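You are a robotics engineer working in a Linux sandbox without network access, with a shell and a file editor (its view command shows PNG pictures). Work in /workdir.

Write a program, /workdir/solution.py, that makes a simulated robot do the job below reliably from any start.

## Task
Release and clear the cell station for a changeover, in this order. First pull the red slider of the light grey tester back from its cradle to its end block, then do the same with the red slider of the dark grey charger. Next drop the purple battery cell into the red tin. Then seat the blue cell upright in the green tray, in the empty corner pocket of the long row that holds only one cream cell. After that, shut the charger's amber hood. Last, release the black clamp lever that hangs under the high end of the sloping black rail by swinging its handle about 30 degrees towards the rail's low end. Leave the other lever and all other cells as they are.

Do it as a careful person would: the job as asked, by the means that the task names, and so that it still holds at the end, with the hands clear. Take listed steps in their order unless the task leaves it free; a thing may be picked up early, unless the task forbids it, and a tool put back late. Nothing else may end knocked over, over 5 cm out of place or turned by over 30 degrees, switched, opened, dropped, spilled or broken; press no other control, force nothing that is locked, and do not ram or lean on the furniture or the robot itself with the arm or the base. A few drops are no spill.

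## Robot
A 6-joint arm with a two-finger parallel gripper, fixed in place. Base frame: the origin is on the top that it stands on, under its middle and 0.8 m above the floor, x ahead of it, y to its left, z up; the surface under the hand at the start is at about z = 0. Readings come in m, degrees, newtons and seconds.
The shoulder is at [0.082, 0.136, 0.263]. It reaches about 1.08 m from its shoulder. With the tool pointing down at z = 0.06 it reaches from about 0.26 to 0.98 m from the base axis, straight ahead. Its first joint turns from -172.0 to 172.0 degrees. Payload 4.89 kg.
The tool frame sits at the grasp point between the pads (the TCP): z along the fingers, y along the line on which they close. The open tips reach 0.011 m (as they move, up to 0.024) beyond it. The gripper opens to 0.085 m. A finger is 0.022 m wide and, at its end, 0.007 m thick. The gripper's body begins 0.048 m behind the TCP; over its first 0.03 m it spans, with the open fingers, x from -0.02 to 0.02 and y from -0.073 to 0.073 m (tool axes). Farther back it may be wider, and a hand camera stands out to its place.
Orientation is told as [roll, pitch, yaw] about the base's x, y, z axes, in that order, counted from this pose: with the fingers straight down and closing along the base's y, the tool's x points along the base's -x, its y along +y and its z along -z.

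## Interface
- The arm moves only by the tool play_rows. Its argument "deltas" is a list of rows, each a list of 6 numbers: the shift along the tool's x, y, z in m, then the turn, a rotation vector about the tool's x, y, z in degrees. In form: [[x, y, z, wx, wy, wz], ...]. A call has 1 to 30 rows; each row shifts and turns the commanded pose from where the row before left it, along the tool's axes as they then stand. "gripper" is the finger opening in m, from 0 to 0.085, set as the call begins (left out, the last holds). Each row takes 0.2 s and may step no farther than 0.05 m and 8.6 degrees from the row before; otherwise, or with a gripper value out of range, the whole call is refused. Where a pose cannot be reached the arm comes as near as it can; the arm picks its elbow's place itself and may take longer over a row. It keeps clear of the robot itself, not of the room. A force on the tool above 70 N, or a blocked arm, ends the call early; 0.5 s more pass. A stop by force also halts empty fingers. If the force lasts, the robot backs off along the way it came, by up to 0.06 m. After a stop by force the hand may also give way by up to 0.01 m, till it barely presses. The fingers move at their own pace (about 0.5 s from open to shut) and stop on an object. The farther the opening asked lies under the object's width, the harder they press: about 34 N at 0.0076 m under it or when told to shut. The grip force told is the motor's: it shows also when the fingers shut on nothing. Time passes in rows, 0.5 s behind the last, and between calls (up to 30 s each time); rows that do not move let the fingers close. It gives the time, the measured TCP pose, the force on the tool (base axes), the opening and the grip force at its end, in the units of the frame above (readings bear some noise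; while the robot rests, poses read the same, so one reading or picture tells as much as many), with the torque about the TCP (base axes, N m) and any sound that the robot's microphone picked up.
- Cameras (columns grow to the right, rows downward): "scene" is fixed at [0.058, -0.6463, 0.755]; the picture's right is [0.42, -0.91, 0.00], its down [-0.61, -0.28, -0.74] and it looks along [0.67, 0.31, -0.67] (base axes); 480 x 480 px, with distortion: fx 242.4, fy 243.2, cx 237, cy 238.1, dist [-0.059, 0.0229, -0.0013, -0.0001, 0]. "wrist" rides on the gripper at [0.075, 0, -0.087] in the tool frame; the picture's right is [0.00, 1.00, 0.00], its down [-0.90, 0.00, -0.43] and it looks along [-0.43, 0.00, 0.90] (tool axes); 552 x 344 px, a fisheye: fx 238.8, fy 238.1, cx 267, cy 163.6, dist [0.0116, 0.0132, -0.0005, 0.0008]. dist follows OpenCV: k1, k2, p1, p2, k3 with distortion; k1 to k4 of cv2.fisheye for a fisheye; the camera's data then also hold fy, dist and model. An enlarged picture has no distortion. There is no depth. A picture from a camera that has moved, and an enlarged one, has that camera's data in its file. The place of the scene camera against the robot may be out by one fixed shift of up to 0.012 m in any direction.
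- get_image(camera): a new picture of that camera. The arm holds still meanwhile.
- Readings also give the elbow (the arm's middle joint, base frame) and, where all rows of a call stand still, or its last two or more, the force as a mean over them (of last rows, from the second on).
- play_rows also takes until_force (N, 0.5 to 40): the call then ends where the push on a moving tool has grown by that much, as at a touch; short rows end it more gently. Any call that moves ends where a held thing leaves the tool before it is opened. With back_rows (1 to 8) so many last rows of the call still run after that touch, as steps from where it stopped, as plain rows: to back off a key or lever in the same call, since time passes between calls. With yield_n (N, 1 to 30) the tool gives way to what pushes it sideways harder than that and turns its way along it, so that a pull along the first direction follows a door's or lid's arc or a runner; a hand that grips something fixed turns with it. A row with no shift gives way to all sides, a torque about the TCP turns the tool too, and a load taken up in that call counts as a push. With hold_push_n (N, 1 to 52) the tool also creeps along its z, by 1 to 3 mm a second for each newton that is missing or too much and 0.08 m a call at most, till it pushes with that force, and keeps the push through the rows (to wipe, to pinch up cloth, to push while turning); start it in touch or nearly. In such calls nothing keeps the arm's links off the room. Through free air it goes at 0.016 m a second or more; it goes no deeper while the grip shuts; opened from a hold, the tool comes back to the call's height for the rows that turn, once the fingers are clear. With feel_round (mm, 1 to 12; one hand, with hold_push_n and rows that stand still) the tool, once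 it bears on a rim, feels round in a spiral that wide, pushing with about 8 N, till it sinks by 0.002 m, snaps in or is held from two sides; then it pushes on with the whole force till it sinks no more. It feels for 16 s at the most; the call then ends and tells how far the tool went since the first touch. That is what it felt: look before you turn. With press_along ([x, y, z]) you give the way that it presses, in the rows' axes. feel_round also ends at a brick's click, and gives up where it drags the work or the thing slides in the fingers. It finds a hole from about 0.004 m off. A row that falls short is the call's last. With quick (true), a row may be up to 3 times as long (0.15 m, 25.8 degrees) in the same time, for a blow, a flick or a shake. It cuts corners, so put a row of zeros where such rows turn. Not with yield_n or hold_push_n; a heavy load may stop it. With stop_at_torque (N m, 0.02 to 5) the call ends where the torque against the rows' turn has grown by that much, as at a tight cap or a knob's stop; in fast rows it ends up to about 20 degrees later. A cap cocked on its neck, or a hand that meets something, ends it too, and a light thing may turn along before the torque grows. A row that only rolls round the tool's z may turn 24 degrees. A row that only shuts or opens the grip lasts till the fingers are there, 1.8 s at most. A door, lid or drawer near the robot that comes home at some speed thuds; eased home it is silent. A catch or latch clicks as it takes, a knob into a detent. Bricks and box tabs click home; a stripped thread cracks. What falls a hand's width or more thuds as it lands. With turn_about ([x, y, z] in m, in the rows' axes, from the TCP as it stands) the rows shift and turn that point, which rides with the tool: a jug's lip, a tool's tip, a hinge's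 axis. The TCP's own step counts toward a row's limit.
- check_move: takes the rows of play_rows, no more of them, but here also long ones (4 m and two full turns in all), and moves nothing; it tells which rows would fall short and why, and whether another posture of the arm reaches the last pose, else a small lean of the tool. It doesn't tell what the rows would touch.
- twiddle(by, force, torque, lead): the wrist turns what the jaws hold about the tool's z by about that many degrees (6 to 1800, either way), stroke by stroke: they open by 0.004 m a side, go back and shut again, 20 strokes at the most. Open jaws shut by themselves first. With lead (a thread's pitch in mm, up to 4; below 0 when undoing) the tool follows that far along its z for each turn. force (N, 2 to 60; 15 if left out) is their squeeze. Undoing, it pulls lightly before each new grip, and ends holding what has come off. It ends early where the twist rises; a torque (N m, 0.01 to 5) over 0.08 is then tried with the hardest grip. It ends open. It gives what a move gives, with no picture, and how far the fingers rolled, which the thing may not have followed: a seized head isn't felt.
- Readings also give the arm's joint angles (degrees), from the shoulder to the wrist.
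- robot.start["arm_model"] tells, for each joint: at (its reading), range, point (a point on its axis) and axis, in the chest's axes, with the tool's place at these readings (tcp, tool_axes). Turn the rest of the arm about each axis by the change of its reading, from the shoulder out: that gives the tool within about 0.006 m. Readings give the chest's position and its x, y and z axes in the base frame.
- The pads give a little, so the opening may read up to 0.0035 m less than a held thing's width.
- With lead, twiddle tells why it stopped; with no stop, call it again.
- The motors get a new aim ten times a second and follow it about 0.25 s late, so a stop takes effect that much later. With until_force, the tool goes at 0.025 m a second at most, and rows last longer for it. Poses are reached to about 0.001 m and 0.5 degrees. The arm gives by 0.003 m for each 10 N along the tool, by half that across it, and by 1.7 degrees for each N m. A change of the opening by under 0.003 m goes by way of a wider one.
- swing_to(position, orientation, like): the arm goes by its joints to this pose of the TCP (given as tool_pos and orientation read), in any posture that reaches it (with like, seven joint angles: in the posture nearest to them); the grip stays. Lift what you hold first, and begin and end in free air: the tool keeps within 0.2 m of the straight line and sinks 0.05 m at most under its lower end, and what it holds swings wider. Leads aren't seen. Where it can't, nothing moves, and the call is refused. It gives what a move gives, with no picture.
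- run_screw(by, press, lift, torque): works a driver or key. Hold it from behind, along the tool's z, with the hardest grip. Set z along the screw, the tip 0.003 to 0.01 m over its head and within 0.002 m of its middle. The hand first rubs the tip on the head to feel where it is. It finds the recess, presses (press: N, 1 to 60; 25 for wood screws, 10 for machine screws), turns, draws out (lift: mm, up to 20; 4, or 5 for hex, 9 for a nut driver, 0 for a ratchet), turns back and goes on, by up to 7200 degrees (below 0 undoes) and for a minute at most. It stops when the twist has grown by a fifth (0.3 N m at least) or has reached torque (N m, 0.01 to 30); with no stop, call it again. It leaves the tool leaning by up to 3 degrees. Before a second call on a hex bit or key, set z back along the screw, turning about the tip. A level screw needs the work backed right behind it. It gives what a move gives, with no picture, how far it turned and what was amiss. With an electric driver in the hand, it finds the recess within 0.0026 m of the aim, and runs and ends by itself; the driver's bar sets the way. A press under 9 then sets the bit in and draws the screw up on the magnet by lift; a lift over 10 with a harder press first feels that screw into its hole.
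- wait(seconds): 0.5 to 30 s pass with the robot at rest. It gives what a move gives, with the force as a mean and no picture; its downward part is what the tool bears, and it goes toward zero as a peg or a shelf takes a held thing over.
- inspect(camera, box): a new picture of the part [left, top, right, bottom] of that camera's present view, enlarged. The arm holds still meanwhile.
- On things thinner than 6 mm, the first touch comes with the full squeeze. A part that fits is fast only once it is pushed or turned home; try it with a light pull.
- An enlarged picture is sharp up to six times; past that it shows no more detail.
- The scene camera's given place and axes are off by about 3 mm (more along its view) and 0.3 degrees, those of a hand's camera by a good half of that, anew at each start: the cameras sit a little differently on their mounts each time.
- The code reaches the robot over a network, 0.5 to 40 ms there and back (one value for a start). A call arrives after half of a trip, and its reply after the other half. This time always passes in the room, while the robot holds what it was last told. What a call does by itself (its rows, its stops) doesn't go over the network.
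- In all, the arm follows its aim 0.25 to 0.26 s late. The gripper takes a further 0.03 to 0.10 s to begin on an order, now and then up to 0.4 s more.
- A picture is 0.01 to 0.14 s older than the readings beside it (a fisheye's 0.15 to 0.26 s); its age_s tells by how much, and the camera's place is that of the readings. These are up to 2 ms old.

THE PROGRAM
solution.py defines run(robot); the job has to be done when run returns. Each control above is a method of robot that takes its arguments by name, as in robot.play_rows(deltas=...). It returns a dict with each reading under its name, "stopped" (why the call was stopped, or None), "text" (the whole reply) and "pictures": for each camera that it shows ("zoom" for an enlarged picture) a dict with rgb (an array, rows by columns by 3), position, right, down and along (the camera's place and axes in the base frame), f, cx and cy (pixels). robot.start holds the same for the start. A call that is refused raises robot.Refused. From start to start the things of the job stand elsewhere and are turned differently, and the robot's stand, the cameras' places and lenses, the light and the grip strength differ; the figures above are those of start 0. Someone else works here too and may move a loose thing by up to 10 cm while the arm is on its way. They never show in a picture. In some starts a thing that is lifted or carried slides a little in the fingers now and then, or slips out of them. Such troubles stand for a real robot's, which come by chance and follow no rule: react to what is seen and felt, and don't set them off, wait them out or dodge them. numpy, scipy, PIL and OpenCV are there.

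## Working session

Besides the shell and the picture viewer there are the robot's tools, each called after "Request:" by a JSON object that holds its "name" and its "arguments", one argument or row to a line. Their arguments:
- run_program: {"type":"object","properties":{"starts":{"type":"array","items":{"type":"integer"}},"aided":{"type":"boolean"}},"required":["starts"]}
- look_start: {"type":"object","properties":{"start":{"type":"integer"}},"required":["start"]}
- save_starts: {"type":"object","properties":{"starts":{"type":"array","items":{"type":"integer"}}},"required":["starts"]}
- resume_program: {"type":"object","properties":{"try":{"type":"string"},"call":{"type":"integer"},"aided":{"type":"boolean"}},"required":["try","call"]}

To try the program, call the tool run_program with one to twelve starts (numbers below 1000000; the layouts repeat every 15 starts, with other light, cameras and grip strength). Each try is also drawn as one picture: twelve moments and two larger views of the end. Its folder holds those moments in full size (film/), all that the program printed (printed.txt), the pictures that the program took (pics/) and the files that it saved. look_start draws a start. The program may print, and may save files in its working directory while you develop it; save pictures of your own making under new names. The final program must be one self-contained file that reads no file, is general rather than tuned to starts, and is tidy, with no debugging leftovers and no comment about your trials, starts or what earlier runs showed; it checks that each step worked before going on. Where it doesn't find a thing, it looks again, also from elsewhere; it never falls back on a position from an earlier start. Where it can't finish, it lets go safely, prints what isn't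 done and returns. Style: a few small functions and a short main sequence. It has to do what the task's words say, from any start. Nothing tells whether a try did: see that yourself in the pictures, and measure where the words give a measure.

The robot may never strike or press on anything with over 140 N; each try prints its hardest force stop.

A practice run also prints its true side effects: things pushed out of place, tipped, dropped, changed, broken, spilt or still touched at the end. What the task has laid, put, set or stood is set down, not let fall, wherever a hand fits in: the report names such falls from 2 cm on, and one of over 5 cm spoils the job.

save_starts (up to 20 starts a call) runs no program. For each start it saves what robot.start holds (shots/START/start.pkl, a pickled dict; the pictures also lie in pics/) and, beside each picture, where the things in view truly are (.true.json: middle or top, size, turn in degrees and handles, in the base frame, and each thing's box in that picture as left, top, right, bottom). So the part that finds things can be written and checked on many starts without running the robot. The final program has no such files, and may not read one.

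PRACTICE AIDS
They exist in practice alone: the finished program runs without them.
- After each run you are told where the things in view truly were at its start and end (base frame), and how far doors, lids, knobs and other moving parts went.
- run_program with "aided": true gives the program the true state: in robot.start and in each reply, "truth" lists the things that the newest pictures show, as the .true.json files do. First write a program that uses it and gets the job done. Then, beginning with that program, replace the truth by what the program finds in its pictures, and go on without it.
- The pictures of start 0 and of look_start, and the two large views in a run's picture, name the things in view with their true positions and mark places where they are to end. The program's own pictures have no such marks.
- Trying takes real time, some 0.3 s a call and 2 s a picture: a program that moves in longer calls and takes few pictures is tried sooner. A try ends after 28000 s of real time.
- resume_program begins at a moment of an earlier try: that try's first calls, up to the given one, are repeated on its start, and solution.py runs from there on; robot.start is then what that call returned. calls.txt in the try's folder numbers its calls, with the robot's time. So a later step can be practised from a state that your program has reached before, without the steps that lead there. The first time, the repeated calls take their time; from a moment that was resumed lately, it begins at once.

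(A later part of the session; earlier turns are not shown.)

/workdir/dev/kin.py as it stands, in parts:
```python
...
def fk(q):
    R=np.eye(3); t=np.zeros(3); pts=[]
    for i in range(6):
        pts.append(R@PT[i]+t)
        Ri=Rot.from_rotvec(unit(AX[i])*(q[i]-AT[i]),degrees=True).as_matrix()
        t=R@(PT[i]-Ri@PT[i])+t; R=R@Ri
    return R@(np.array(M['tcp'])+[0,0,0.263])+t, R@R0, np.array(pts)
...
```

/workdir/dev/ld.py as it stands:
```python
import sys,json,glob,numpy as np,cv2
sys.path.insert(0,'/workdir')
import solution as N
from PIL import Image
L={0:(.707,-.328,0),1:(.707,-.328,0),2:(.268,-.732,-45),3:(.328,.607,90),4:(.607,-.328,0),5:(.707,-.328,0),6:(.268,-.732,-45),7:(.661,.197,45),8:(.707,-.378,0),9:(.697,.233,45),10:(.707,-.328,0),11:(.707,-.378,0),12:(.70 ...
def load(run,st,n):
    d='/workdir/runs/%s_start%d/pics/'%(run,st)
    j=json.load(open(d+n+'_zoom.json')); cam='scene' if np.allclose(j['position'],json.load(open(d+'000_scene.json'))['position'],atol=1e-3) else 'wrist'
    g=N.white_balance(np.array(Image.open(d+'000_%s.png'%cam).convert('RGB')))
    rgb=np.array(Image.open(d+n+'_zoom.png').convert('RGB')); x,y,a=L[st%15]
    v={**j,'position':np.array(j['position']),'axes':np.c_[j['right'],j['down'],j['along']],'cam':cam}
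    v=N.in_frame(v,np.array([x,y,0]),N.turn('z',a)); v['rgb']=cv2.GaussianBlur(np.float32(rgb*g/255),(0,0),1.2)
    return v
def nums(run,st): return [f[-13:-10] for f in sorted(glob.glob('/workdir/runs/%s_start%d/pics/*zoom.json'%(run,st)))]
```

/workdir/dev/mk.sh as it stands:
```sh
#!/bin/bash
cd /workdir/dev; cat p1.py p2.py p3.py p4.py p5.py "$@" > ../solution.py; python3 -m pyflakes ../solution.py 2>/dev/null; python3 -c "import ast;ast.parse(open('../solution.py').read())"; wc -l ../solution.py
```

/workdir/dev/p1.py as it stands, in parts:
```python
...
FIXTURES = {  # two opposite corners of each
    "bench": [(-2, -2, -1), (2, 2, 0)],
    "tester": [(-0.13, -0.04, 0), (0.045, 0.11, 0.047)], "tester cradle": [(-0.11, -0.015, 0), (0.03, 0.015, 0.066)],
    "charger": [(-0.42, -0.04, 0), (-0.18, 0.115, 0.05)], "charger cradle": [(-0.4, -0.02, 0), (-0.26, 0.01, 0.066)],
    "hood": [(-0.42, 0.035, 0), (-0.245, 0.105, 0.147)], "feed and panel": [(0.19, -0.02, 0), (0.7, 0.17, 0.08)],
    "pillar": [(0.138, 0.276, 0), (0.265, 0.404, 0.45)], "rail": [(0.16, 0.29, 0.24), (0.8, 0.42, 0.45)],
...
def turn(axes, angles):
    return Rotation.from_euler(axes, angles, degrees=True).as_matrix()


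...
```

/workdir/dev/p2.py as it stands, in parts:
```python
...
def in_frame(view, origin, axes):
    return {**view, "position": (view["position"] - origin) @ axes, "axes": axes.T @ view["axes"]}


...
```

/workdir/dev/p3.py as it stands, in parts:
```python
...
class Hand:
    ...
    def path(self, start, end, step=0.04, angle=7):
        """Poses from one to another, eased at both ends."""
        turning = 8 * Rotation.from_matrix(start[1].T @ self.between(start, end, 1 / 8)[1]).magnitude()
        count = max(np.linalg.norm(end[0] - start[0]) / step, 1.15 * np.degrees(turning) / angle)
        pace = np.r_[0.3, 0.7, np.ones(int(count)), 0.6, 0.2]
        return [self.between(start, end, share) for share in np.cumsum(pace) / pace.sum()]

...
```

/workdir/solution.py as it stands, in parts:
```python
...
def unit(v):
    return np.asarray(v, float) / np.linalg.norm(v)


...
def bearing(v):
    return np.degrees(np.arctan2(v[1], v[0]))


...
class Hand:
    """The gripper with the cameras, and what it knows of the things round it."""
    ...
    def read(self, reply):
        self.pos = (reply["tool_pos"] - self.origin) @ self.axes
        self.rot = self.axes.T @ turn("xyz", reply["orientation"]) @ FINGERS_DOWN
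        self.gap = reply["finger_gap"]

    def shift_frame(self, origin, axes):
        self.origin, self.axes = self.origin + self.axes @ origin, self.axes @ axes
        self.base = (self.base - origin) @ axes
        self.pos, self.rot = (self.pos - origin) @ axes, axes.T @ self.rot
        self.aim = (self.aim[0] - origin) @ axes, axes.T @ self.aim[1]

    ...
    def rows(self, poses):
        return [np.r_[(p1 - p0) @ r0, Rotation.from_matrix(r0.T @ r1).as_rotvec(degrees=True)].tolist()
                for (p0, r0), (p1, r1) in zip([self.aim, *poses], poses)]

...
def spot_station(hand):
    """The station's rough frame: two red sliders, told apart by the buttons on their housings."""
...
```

```bash
cd /workdir/dev; python3 - <<'E'
import pickle,numpy as np,sys,os
sys.path.insert(0,'/workdir')
from ld import L,N
import kin
np.set_printoptions(suppress=True,precision=3,linewidth=200)
print(kin.M)
for s in sorted(int(x) for x in os.listdir('/workdir/shots')):
    if s<55 and s not in (1,11,15,16,38,20,27,28,33,47): continue
    st=pickle.load(open(f'/workdir/shots/{s}/start.pkl','rb'))
    x,y,a=L[s%15]
    p=(np.array(st['tool_pos'])-[x,y,0])@N.turn('z',a)
    q=np.array(st['joint angles'])[kin.IDX]
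    pts=kin.fk(q)[2]
    print(s,s%15,p,np.round(st['joint angles']),[(pt-[x,y,0])@N.turn('z',a) for pt in pts[2:]], (np.array(st['elbow'])-[x,y,0])@N.turn('z',a))
E
```

```text
{'at': [-9.18, 10.08, 0.0, 81.98, 92.05, 90.0, -9.17], 'range': [[-170.0, 170.0], [-95.0, 112.0], [0.0, 0.0], [2.0, 164.0], [-66.0, 273.0], [-170.0, 170.0], [-175.0, 175.0]], 'point': [[0.06, 0.0, 0.0], [0.082, 0.1362, 0.0], [0.082, 0.1362, 0.0], [0.1345, -0.0049, 0.4185], [0.5213, -0.0674, 0.4044], [0.5415, 0.058, 0.4044], [0.6402, 0.042, 0.3044]], 'axis': [[0.0, 0.0, 1.0], [0.1595, 0.9872, 0.0], [0.0, 0.0, 0.0], [0.1595, 0.9872, 0.0], [-0.1595, -0.9872, 0.0], [-0.9872, 0.1595, 0.0002], [-0.0002, 0.0, -1.0]], 'slides': [False, False, False, False, False, False, False], 'tcp': [0.6402, 0.042, 0.1623], 'tool_axes': [[-1.0, 0.0001, 0.0002], [0.0001, 1.0, 0.0], [-0.0002, 0.0, -1.0]]}
1 1 [-0.183  0.496  0.372] [  4.  -1.   0. 102. 101.  90.   4.] [array([-0.658,  0.334,  0.688]), array([-0.274,  0.362,  0.614]), array([-0.283,  0.489,  0.614]), array([-0.184,  0.496,  0.514])] [-0.657  0.335  0.688]
11 11 [-0.283  0.494  0.412] [ -3. -18.   0. 110.  92.  90.  -3.] [array([-0.781,  0.392,  0.666]), array([-0.389,  0.372,  0.655]), array([-0.383,  0.499,  0.655]), array([-0.283,  0.494,  0.555])] [-0.783  0.392  0.664]
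15 0 [-0.171  0.491  0.329] [  4.   2.   0. 106. 107.  90.   4.] [array([-0.636,  0.336,  0.688]), array([-0.263,  0.359,  0.571]), array([-0.271,  0.485,  0.571]), array([-0.171,  0.491,  0.47 ])] [-0.636  0.336  0.689]
16 1 [-0.177  0.531  0.349] [  8.   2.   0. 102. 104.  90.   8.] [array([-0.634,  0.337,  0.688]), array([-0.258,  0.391,  0.591]), array([-0.276,  0.517,  0.591]), array([-0.177,  0.531,  0.491])] [-0.633  0.338  0.69 ]
20 5 [-0.145  0.449  0.326] [ -2.   3.   0. 104. 108.  90.  -2.] [array([-0.622,  0.334,  0.687]), array([-0.249,  0.325,  0.567]), array([-0.245,  0.452,  0.567]), array([-0.145,  0.449,  0.467])] [-0.623  0.335  0.688]
27 12 [-0.134  0.426  0.415] [-4.  2.  0. 92. 94. 90. -4.] [array([-0.633,  0.334,  0.688]), array([-0.243,  0.307,  0.658]), array([-0.234,  0.434,  0.658]), array([-0.134,  0.426,  0.558])] [-0.632  0.332  0.686]
28 13 [-0.164  0.415  0.332] [ -7. -15.   0. 120. 105.  90.  -7.] [array([-0.655,  0.349,  0.674]), array([-0.279,  0.301,  0.574]), array([-0.263,  0.427,  0.574]), array([-0.164,  0.415,  0.474])] [-0.653  0.35   0.673]
33 3 [-0.141  0.393  0.35 ] [ 89.  -2.   0. 106. 104.  90.  89.] [array([-0.624,  0.275,  0.688]), array([-0.244,  0.268,  0.592]), array([-0.241,  0.395,  0.592]), array([-0.141,  0.393,  0.492])] [-0.624  0.276  0.687]
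38 8 [-0.167  0.529  0.373] [  2.  -0.   0. 101. 101.  90.   2.] [array([-0.648,  0.385,  0.688]), array([-0.263,  0.398,  0.615]), array([-0.268,  0.525,  0.615]), array([-0.168,  0.529,  0.515])] [-0.651  0.387  0.686]
47 2 [-0.13   0.414  0.413] [-55.   4.   0.  91.  95.  90. -55.] [array([-0.636,  0.373,  0.687]), array([-0.251,  0.305,  0.656]), array([-0.229,  0.431,  0.656]), array([-0.13 ,  0.413,  0.556])] [-0.635  0.373  0.687]
154 4 [-0.053  0.414  0.339] [ -6.   1.   0. 105. 106.  90.  -6.] [array([-0.54 ,  0.334,  0.688]), array([-0.165,  0.298,  0.581]), array([-0.153,  0.424,  0.581]), array([-0.053,  0.414,  0.481])] [-0.542  0.332  0.687]
163 13 [-0.117  0.387  0.369] [-10. -10.   0. 110. 100.  90. -10.] [array([-0.617,  0.348,  0.682]), array([-0.237,  0.279,  0.611]), array([-0.215,  0.404,  0.611]), array([-0.117,  0.387,  0.511])] [-0.616  0.35   0.679]
164 14 [-0.219  0.088  0.353] [-56. -14.   0. 116. 102.  90. -56.] [array([-0.598,  0.414,  0.676]), array([-0.381,  0.098,  0.595]), array([-0.276,  0.17 ,  0.595]), array([-0.219,  0.088,  0.495])] [-0.598  0.411  0.675]
169 4 [-0.055  0.425  0.392] [-4. -1.  0. 99. 98. 90. -4.] [array([-0.552,  0.335,  0.688]), array([-0.164,  0.306,  0.634]), array([-0.155,  0.432,  0.634]), array([-0.055,  0.425,  0.534])] [-0.554  0.333  0.689]
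178 13 [-0.062  0.139  0.338] [-36.   4.   0. 102. 106.  90. -36.] [array([-0.522,  0.318,  0.687]), array([-0.218,  0.096,  0.58 ]), array([-0.143,  0.198,  0.58 ]), array([-0.062,  0.139,  0.48 ])] [-0.523  0.316  0.687]
179 14 [-0.149  0.452  0.334] [ -1. -11.   0. 117. 105.  90.  -1.] [array([-0.63 ,  0.337,  0.68 ]), array([-0.252,  0.328,  0.576]), array([-0.249,  0.455,  0.576]), array([-0.149,  0.452,  0.476])] [-0.628  0.333  0.681]
184 4 [-0.144  0.443  0.343] [ -3. -11.   0. 115. 104.  90.  -3.] [array([-0.63 ,  0.339,  0.68 ]), array([-0.25 ,  0.321,  0.585]), array([-0.244,  0.448,  0.585]), array([-0.144,  0.443,  0.485])] [-0.629  0.34   0.681]
193 13 [-0.181  0.235  0.39 ] [-35. -19.   0. 114.  95.  90. -35.] [array([-0.656,  0.413,  0.665]), array([-0.336,  0.188,  0.632]), array([-0.263,  0.292,  0.632]), array([-0.181,  0.235,  0.532])] [-0.657  0.412  0.667]
194 14 [0.012 0.387 0.423] [-8.  7.  0. 86. 93. 90. -8.] [array([-0.492,  0.328,  0.685]), array([-0.104,  0.274,  0.665]), array([-0.087,  0.4  ,  0.665]), array([0.012, 0.387, 0.565])] [-0.491  0.326  0.684]
199 4 [-0.187  0.213  0.364] [-38. -18.   0. 117.  99.  90. -38.] [array([-0.648,  0.417,  0.666]), array([-0.344,  0.176,  0.606]), array([-0.265,  0.276,  0.606]), array([-0.187,  0.214,  0.506])] [-0.648  0.418  0.668]
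208 13 [-0.301 -0.101  0.32 ] [-76.   1.   0. 108. 109.  90. -76.] [array([-0.539,  0.325,  0.688]), array([-0.449, -0.035,  0.562]), array([-0.325, -0.004,  0.562]), array([-0.301, -0.101,  0.463])] [-0.537  0.324  0.688]
209 14 [-0.235 -0.165  0.414] [-71.  10.   0.  83.  94.  90. -71.] [array([-0.515,  0.258,  0.681]), array([-0.387, -0.112,  0.656]), array([-0.267, -0.07 ,  0.656]), array([-0.235, -0.165,  0.556])] [-0.513  0.259  0.68 ]
214 4 [-0.296 -0.082  0.423] [-75.  -4.   0.  97.  93.  90. -75.] [array([-0.548,  0.359,  0.687]), array([-0.445, -0.019,  0.665]), array([-0.323,  0.014,  0.665]), array([-0.297, -0.082,  0.565])] [-0.546  0.361  0.688]
224 14 [-0.039  0.162  0.36 ] [-33.   5.   0.  98. 102.  90. -33.] [array([-0.514,  0.315,  0.687]), array([-0.191,  0.109,  0.602]), array([-0.123,  0.216,  0.602]), array([-0.039,  0.162,  0.502])] [-0.511  0.318  0.688]
229 4 [-0.055  0.422  0.341] [ -5.   1.   0. 105. 106.  90.  -5.] [array([-0.541,  0.335,  0.688]), array([-0.165,  0.304,  0.583]), array([-0.155,  0.431,  0.583]), array([-0.055,  0.423,  0.483])] [-0.541  0.333  0.687]
239 14 [-0.036  0.093  0.397] [-38.   8.   0.  89.  97.  90. -38.] [array([-0.498,  0.298,  0.684]), array([-0.193,  0.056,  0.639]), array([-0.114,  0.156,  0.639]), array([-0.036,  0.094,  0.539])] [-0.501  0.3    0.681]
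244 4 [-0.015  0.181  0.34 ] [-30.   8.   0.  97. 105.  90. -30.] [array([-0.494,  0.306,  0.684]), array([-0.165,  0.119,  0.582]), array([-0.102,  0.23 ,  0.582]), array([-0.015,  0.18 ,  0.482])] [-0.493  0.306  0.68 ]
259 4 [-0.416 -0.259  0.346] [-90.  14.   0.  89. 103.  90. -90.] [array([-0.54 ,  0.224,  0.675]), array([-0.542, -0.158,  0.588]), array([-0.415, -0.158,  0.588]), array([-0.416, -0.259,  0.489])] [-0.541  0.225  0.672]
274 4 [-0.425 -0.064  0.344] [-92. -13.   0. 116. 103.  90. -92.] [array([-0.537,  0.421,  0.678]), array([-0.549,  0.039,  0.586]), array([-0.422,  0.036,  0.586]), array([-0.425, -0.064,  0.486])] [-0.538  0.42   0.677]
289 4 [-0.007  0.373  0.386] [-10.   5.   0.  94.  99.  90. -10.] [array([-0.509,  0.329,  0.686]), array([-0.127,  0.264,  0.628]), array([-0.106,  0.389,  0.628]), array([-0.007,  0.373,  0.528])] [-0.509  0.327  0.684]
```

```bash
cd /workdir; python3 - <<'E'
from PIL import Image
a=Image.open('runs/036_start154/film/00_0s.png');b=Image.open('runs/036_start154/film/11_4s.png');print(a.size)
c=Image.open('shots/154/pics/000_scene.png')
W=Image.new('RGB',(a.width*2+960,max(a.height,960)));W.paste(a,(0,0));W.paste(b,(a.width,0));W.paste(c.resize((960,960),Image.LANCZOS),(2*a.width,0));W.save('/tmp/a.png')
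E
```

```text
(640, 400)
```

View /tmp/a.png

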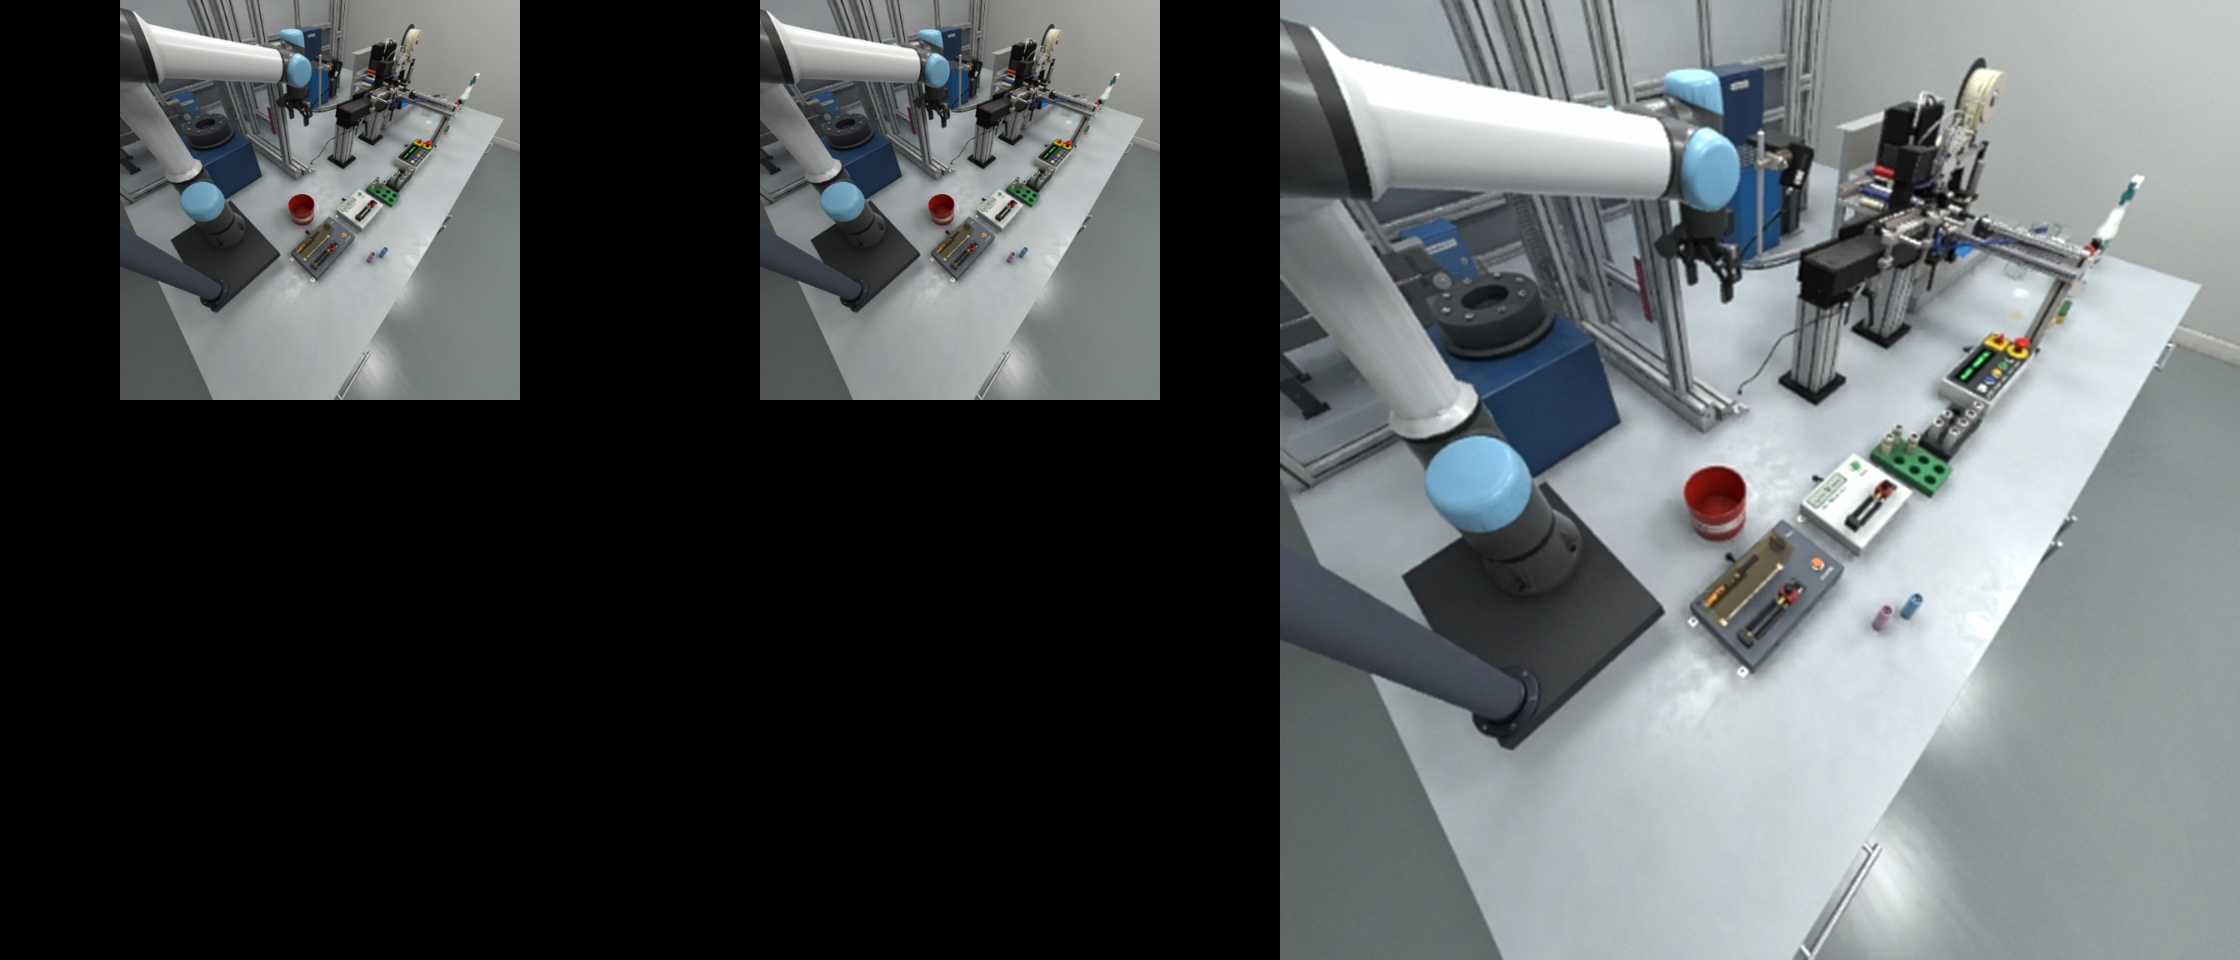

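```bash
cd /workdir/dev; cat > q5.py <<'E'


def run(robot):
    np.set_printoptions(suppress=True, precision=3, linewidth=200)
    hand = Hand(robot)
    hand.shift_frame(*spot_station(hand))
    print('start', hand.pos, 'origin', hand.origin, bearing(hand.axes[:, 0]))
    p0 = hand.pos.copy()
    inwards = unit((hand.base - hand.pos) * [1, 1, 0])
    r = robot.play_rows(deltas=hand.rows(hand.path(hand.aim, (p0 + 0.1 * inwards, hand.rot), 0.005)), until_force=6)
    print(r['text'])
    hand.read(r); print(hand.pos, hand.pos - p0)
    r = robot.wait(seconds=1); print(r['text'])
    robot.inspect(camera='scene', box=[150, 0, 290, 140])
    robot.get_image(camera='wrist')
E
./mk.sh q5.py; tail -3 ../solution.py
```

```text
917 ../solution.py
    r = robot.wait(seconds=1); print(r['text'])
    robot.inspect(camera='scene', box=[150, 0, 290, 140])
    robot.get_image(camera='wrist')
```

Request:
{"name": "run_program", "arguments": {
  "starts": [154],
  "aided": true
}}

```text
start 154: the program ran to its end; ended at 3 s after 5 calls; force stops 0; side effects: none; picture: runs/038_start154/film.png
truly, at the start (base frame, m): red tester probe middle [0.607, -0.328, 0.056], slid to 0.013 (shut 0.0, open 0.013); red charger probe middle [0.316, -0.332, 0.056], slid to 0.013 (shut 0.0, open 0.013); purple returned cell middle [0.399, -0.47, 0.035], turned -152.0 degrees; red reject tin middle [0.361, -0.111, 0.048], turned 161.0 degrees; blue returned cell middle [0.45, -0.495, 0.035], turned 0.0 degrees; green finished tray pocket one top [0.721, -0.377, 0.003], turned 0.0 degrees; amber charger hood middle [0.277, -0.268, 0.093], turned to 80.0 degrees (shut 0.0, open 80.0); left black clamp lever middle [0.914, -0.05, 0.209], turned to -0.0 degrees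 (shut 0.0, open 32.0)
truly, at the end (base frame, m): red tester probe middle [0.607, -0.328, 0.056], slid to 0.013 (shut 0.0, open 0.013); red charger probe middle [0.316, -0.332, 0.056], slid to 0.013 (shut 0.0, open 0.013); purple returned cell middle [0.399, -0.47, 0.035], turned -152.0 degrees; red reject tin middle [0.361, -0.111, 0.048], turned 161.0 degrees; blue returned cell middle [0.45, -0.495, 0.035], turned 0.0 degrees; green finished tray pocket one top [0.721, -0.377, 0.003], turned 0.0 degrees; amber charger hood middle [0.277, -0.268, 0.093], turned to 80.0 degrees (shut 0.0, open 80.0); left black clamp lever middle [0.914, -0.05, 0.209], turned to -0.0 degrees (shut 0.0, open 32.0)
truly, parts that move: red tester probe slides from 0 (shut) to 13 (open) mm: 13 at the start, 13 to 13 on the way, 13 at the end; red charger probe slides from 0 (shut) to 13 (open) mm: 13 at the start, 13 to 13 on the way, 13 at the end; amber charger hood turns from 0 (shut) to 80 (open) degrees: 80 at the start, 80 to 80 on the way, 80 at the end; left black clamp lever turns from 0 (shut) to 32 (open) degrees: -0 at the start, -0 to -0 on the way, -0 at the end
start [-0.061  0.406  0.339] origin [ 0.613 -0.321  0.   ] -0.12507326847068612
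clock: 1.7
tool_pos: [0.5485, 0.085, 0.3385]
orientation: [-0.1, 0.1, -0.1]
wrist_force: [-0.3, -0.1, 0.8]
torque: [0.0, -0.01, 0.01]
finger_gap: 0.0853
finger_force: 0.1
joint angles: [-5.8, 0.1, 0.0, 105.8, 105.8, 90.1, -5.7]
elbow: [0.0604, 0.0085, 0.689]
joints allow a turn about the tool's z of: [180.0, -170.0]
chest position: [0.0002, -0.0001, 0.2631]
chest axes: [[1.0, 0.0, 0.0], [0.0, 1.0, 0.0], [0.0, 0.0, 1.0]]
stopped in row 4: the force on the tool changed by as much as was asked; the commanded pose now lies on the row's line, as far along as the tool got
[-0.066  0.405  0.339] [-0.005 -0.001 -0.001]
clock: 3.2
tool_pos: [0.5487, 0.085, 0.3386]
orientation: [0.0, 0.0, 0.0]
wrist_force: [0.9, -1.0, 0.2]
mean force: [0.05, 0.03, 0.23]
torque: [-0.01, -0.02, 0.04]
finger_gap: 0.0853
finger_force: 0.1
joint angles: [-5.8, 0.1, 0.0, 105.8, 105.9, 90.0, -5.8]
elbow: [0.0604, 0.0085, 0.689]
chest position: [0.0002, -0.0001, 0.2631]
chest axes: [[1.0, 0.0, 0.0], [0.0, 1.0, 0.0], [0.0, 0.0, 1.0]]
```

```bash
cd /workdir; ls runs/038_start154/pics; python3 - <<'E'
from PIL import Image
import glob
fs=sorted(glob.glob('runs/038_start154/pics/*.png'));print(fs)
z=[f for f in fs if 'zoom' in f][-1]; w=[f for f in fs if 'wrist' in f][-1]
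a=Image.open(z);b=Image.open(w);print(a.size,b.size)
a=a.resize((900,900),Image.LANCZOS);b=b.resize((1104,688),Image.LANCZOS)
W=Image.new('RGB',(2004,900));W.paste(a,(0,0));W.paste(b,(900,0));W.save('/tmp/a.png')
E
```

```text
000_scene.json
000_scene.png
000_wrist.json
000_wrist.png
001_zoom.json
001_zoom.png
004_zoom.json
004_zoom.png
005_wrist.json
005_wrist.png
['runs/038_start154/pics/000_scene.png', 'runs/038_start154/pics/000_wrist.png', 'runs/038_start154/pics/001_zoom.png', 'runs/038_start154/pics/004_zoom.png', 'runs/038_start154/pics/005_wrist.png']
(480, 480) (552, 344)
```

View /tmp/a.png

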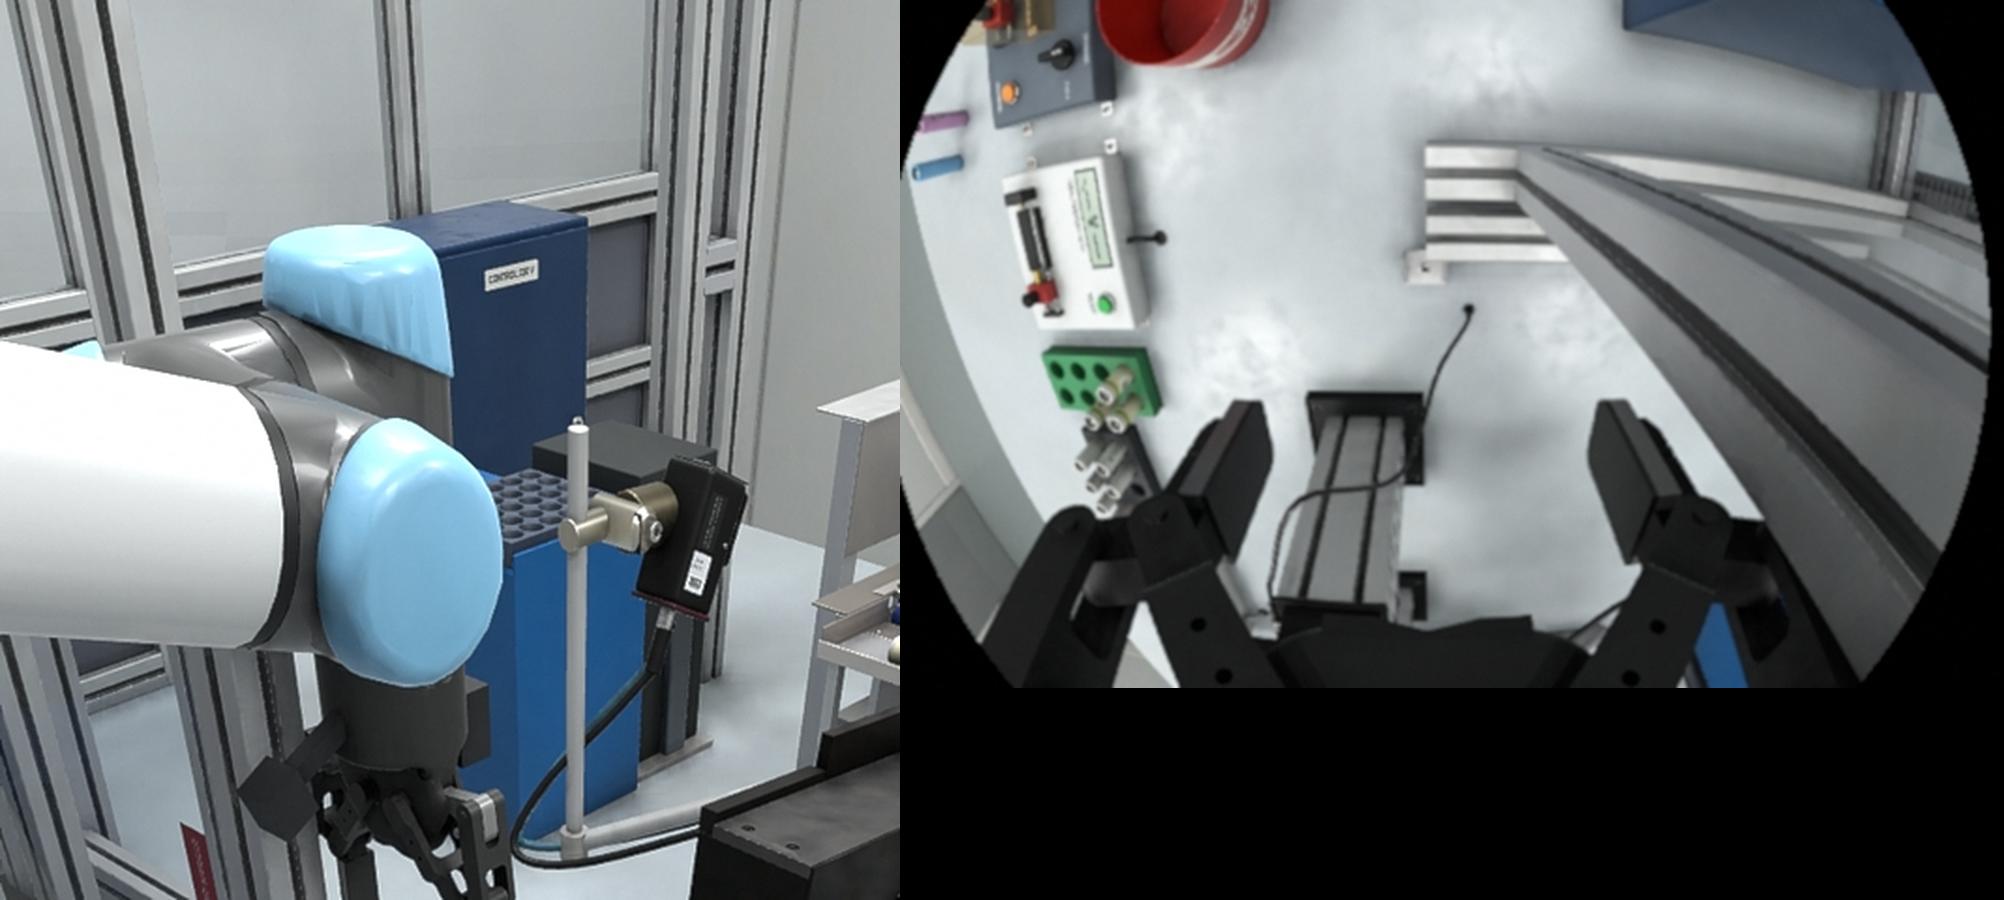

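```bash
cd /workdir/dev; cat > /tmp/post.py <<'E'
import sys,pickle,numpy as np,cv2,json
sys.path.insert(0,'/workdir/dev');sys.path.insert(0,'/workdir')
from ld import L,N
from PIL import Image
def view(s,cam='wrist'):
    st=pickle.load(open(f'/workdir/shots/{s}/start.pkl','rb')); p=st['pictures'][cam]
    x,y,a=L[s%15]
    v={**p,'position':np.array(p['position']),'axes':np.c_[p['right'],p['down'],p['along']]}
    return N.in_frame(v,np.array([x,y,0]),N.turn('z',a))
def proj(v,P):
    c=(P-v['position'])@v['axes']
    K=np.array([[v['f'],0,v['cx']],[0,v['fy'],v['cy']],[0,0,1]])
    r=np.hypot(c[:,0],c[:,1]); th=np.arctan2(r,c[:,2]); d=v['dist']
    td=th*(1+d[0]*th**2+d[1]*th**4+d[2]*th**6+d[3]*th**8)
    return np.c_[v['cx']+v['f']*td*c[:,0]/r, v['cy']+v['fy']*td*c[:,1]/r], th<1.4
def rayv(v,px):
    m=np.array([(px[0]-v['cx'])/v['f'],(px[1]-v['cy'])/v['fy']]); td=np.linalg.norm(m); th=td; d=v['dist']
    for _ in range(20): th=td/(1+d[0]*th**2+d[1]*th**4+d[2]*th**6+d[3]*th**8)
    return v['axes']@np.r_[m/td*np.sin(th),np.cos(th)]
if __name__=='__main__':
    ims=[]
    for s in (154,184,194,15,0,47):
        v=view(s); im=cv2.resize(np.ascontiguousarray(v['rgb']),None,fx=1.8,fy=1.8,interpolation=cv2.INTER_CUBIC)
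        for name,col in (('post',(255,0,0)),('post foot',(0,200,0))):
            a,b=np.array(N.FIXTURES[name],float)
            for i in range(3):
                for u in (0,1):
                    for w in (0,1):
                        p=a.copy(); j,k=[t for t in range(3) if t!=i]
                        p[j]=(a,b)[u][j]; p[k]=(a,b)[w][k]; q=p.copy(); q[i]=b[i]
                        px,ok=proj(v,np.linspace(p,q,200))
                        for t in px[ok]: cv2.circle(im,tuple(int(x) for x in (t+.5)*1.8),1,col,-1)
        cv2.putText(im,str(s),(10,30),0,1,(255,255,0),2); ims.append(im)
    Image.fromarray(np.vstack([np.hstack(ims[i:i+2]) for i in (0,2,4)])).save('/tmp/a.png')
E
python3 /tmp/post.py
```

```text
(no output)
```

View /tmp/a.png

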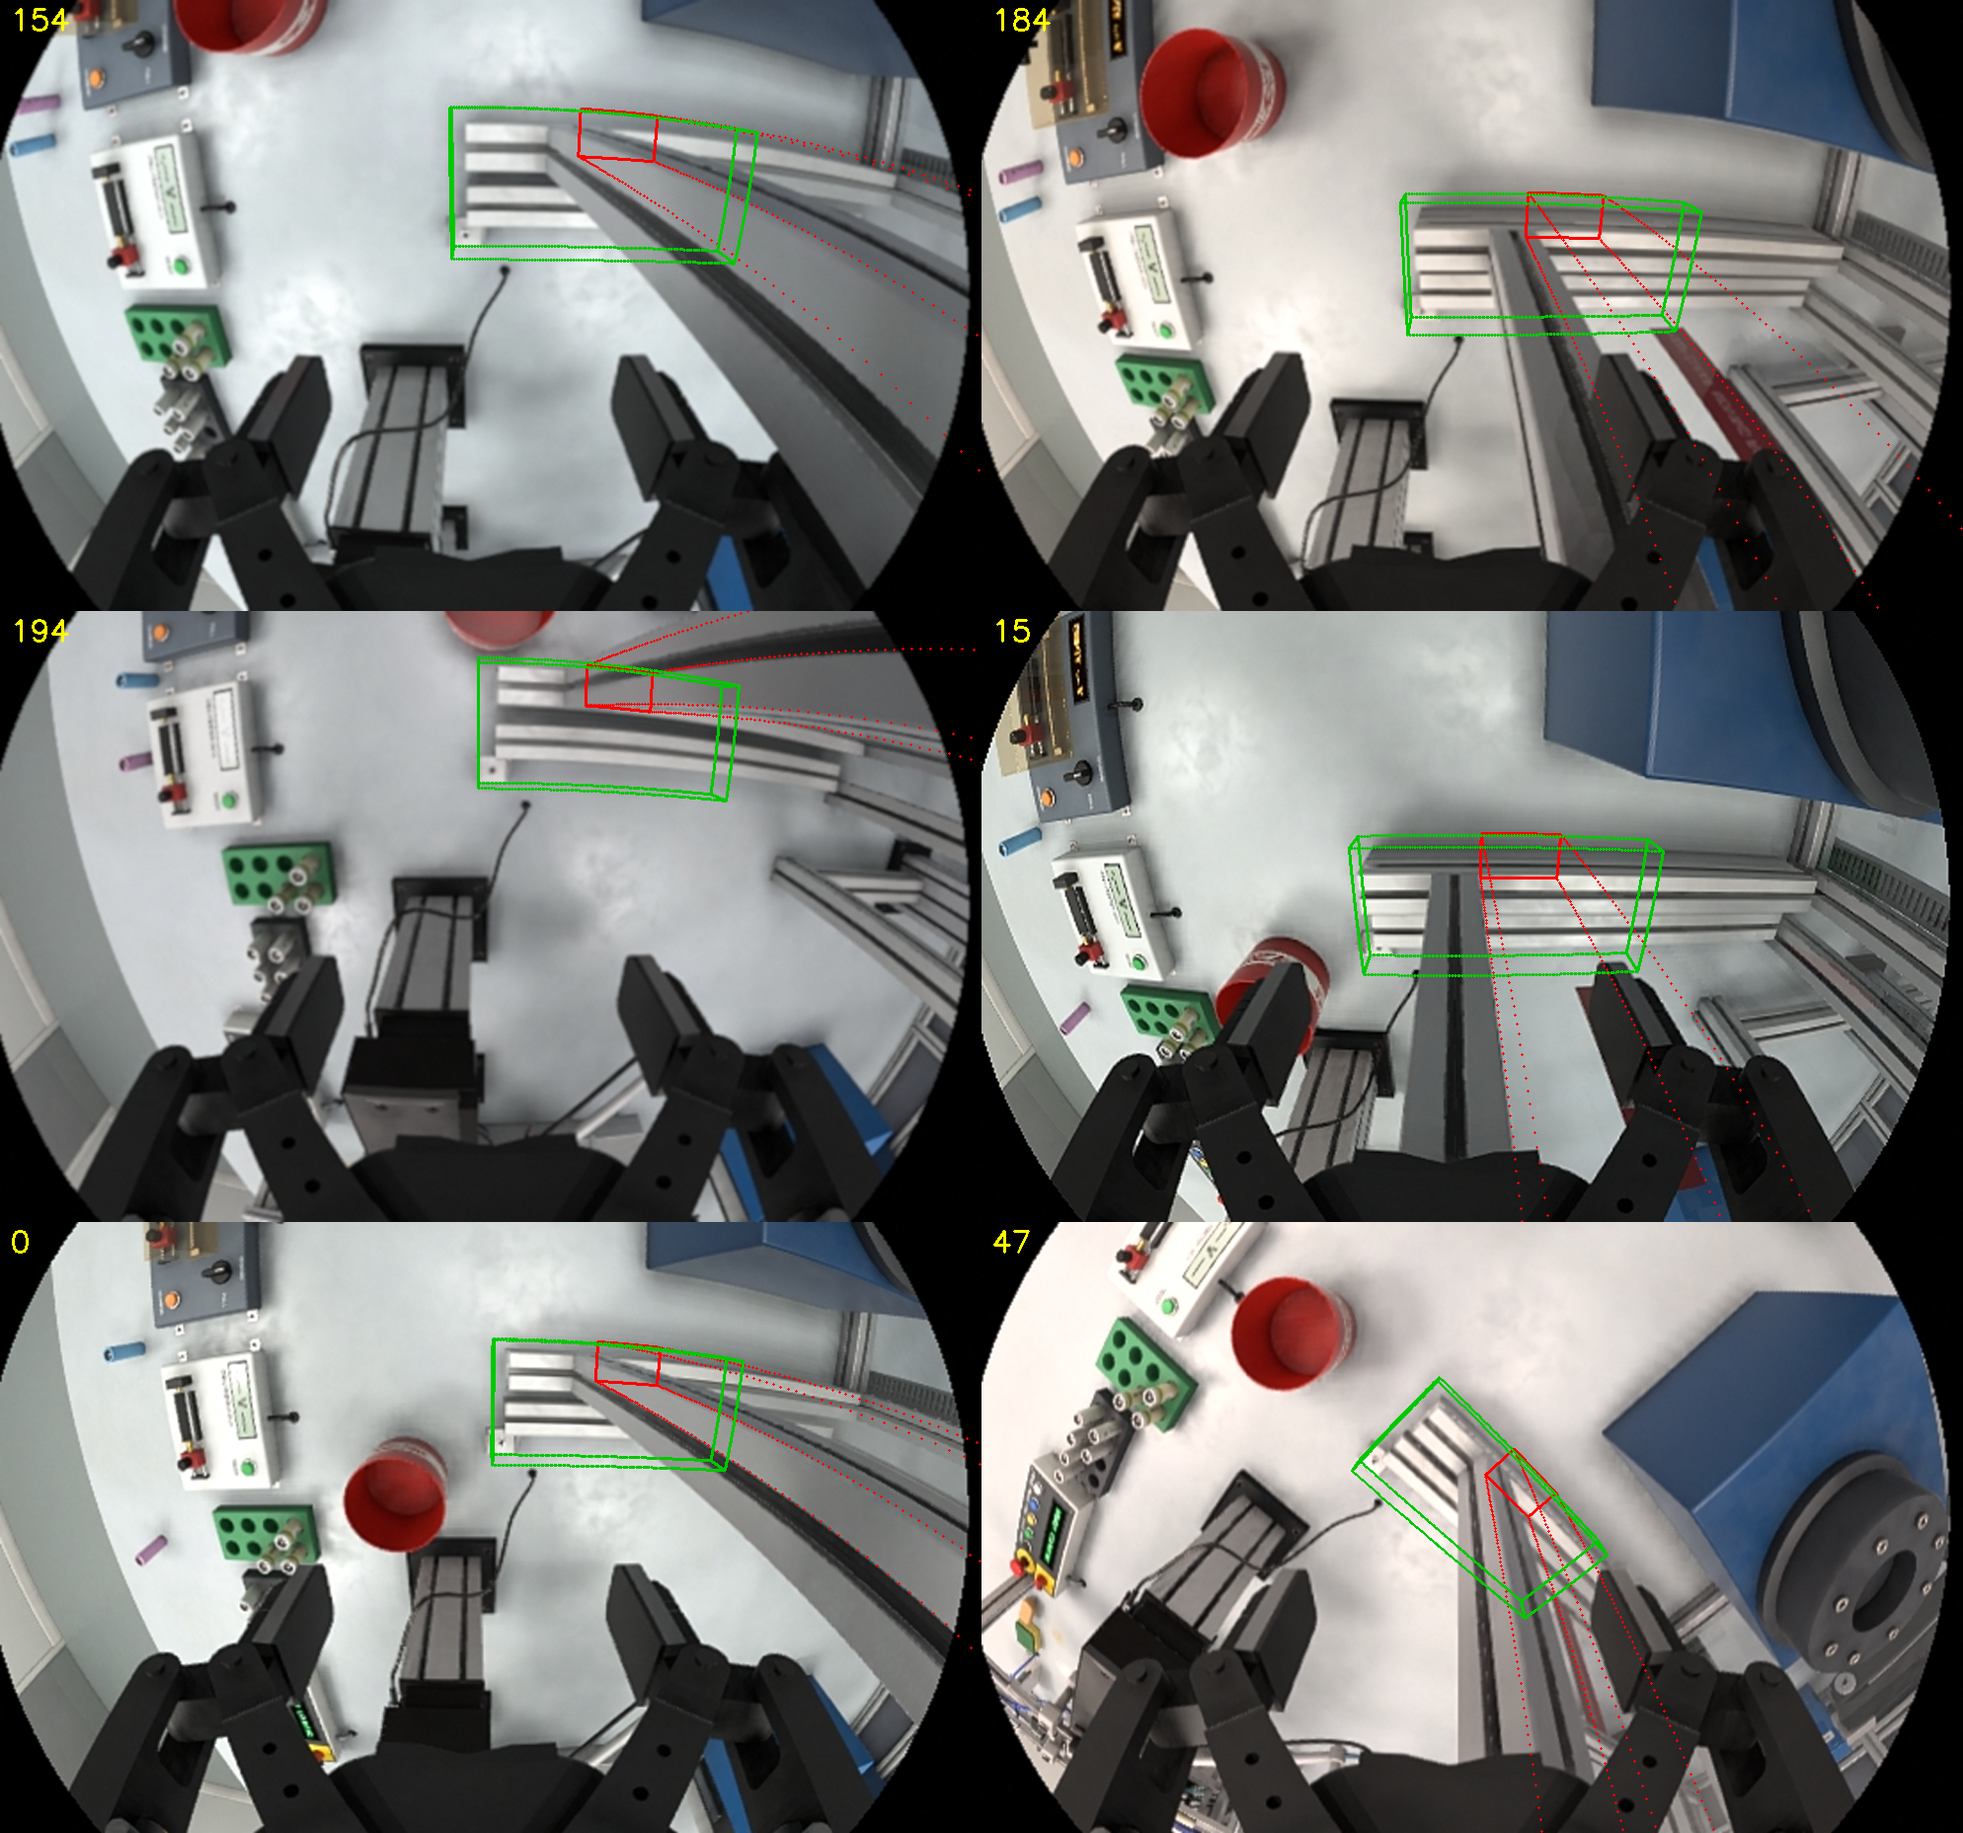

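```bash
cd /workdir/dev; cat > /tmp/post2.py <<'E'
import sys; sys.path.insert(0,'/tmp')
from post import *
box=np.array(eval(sys.argv[1]),float)
ims=[]
for s in eval(sys.argv[2]):
    v=view(s); k=1.8; im=cv2.resize(np.ascontiguousarray(v['rgb']),None,fx=k,fy=k,interpolation=cv2.INTER_CUBIC)
    a,b=box
    for i in range(3):
        for u in (0,1):
            for w in (0,1):
                p=a.copy(); j,l=[t for t in range(3) if t!=i]
                p[j]=(a,b)[u][j]; p[l]=(a,b)[w][l]; q=p.copy(); q[i]=b[i]
                px,ok=proj(v,np.linspace(p,q,300 if i==2 else 20))
                for t in px[ok]: cv2.circle(im,tuple(int(x) for x in (t+.5)*k),1,(255,0,0),-1)
    im=im[:,380:]
    im=np.ascontiguousarray(im);cv2.putText(im,str(s),(10,30),0,1,(255,255,0),2); ims.append(im)
Image.fromarray(np.vstack([np.hstack(ims[i:i+3]) for i in range(0,len(ims),3)])).save('/tmp/a.png')
E
python3 /tmp/post2.py "[(-0.112,0.472,0.04),(-0.072,0.512,0.6)]" "(154,184,194,15,16,47)"
```

```text
(no output)
```

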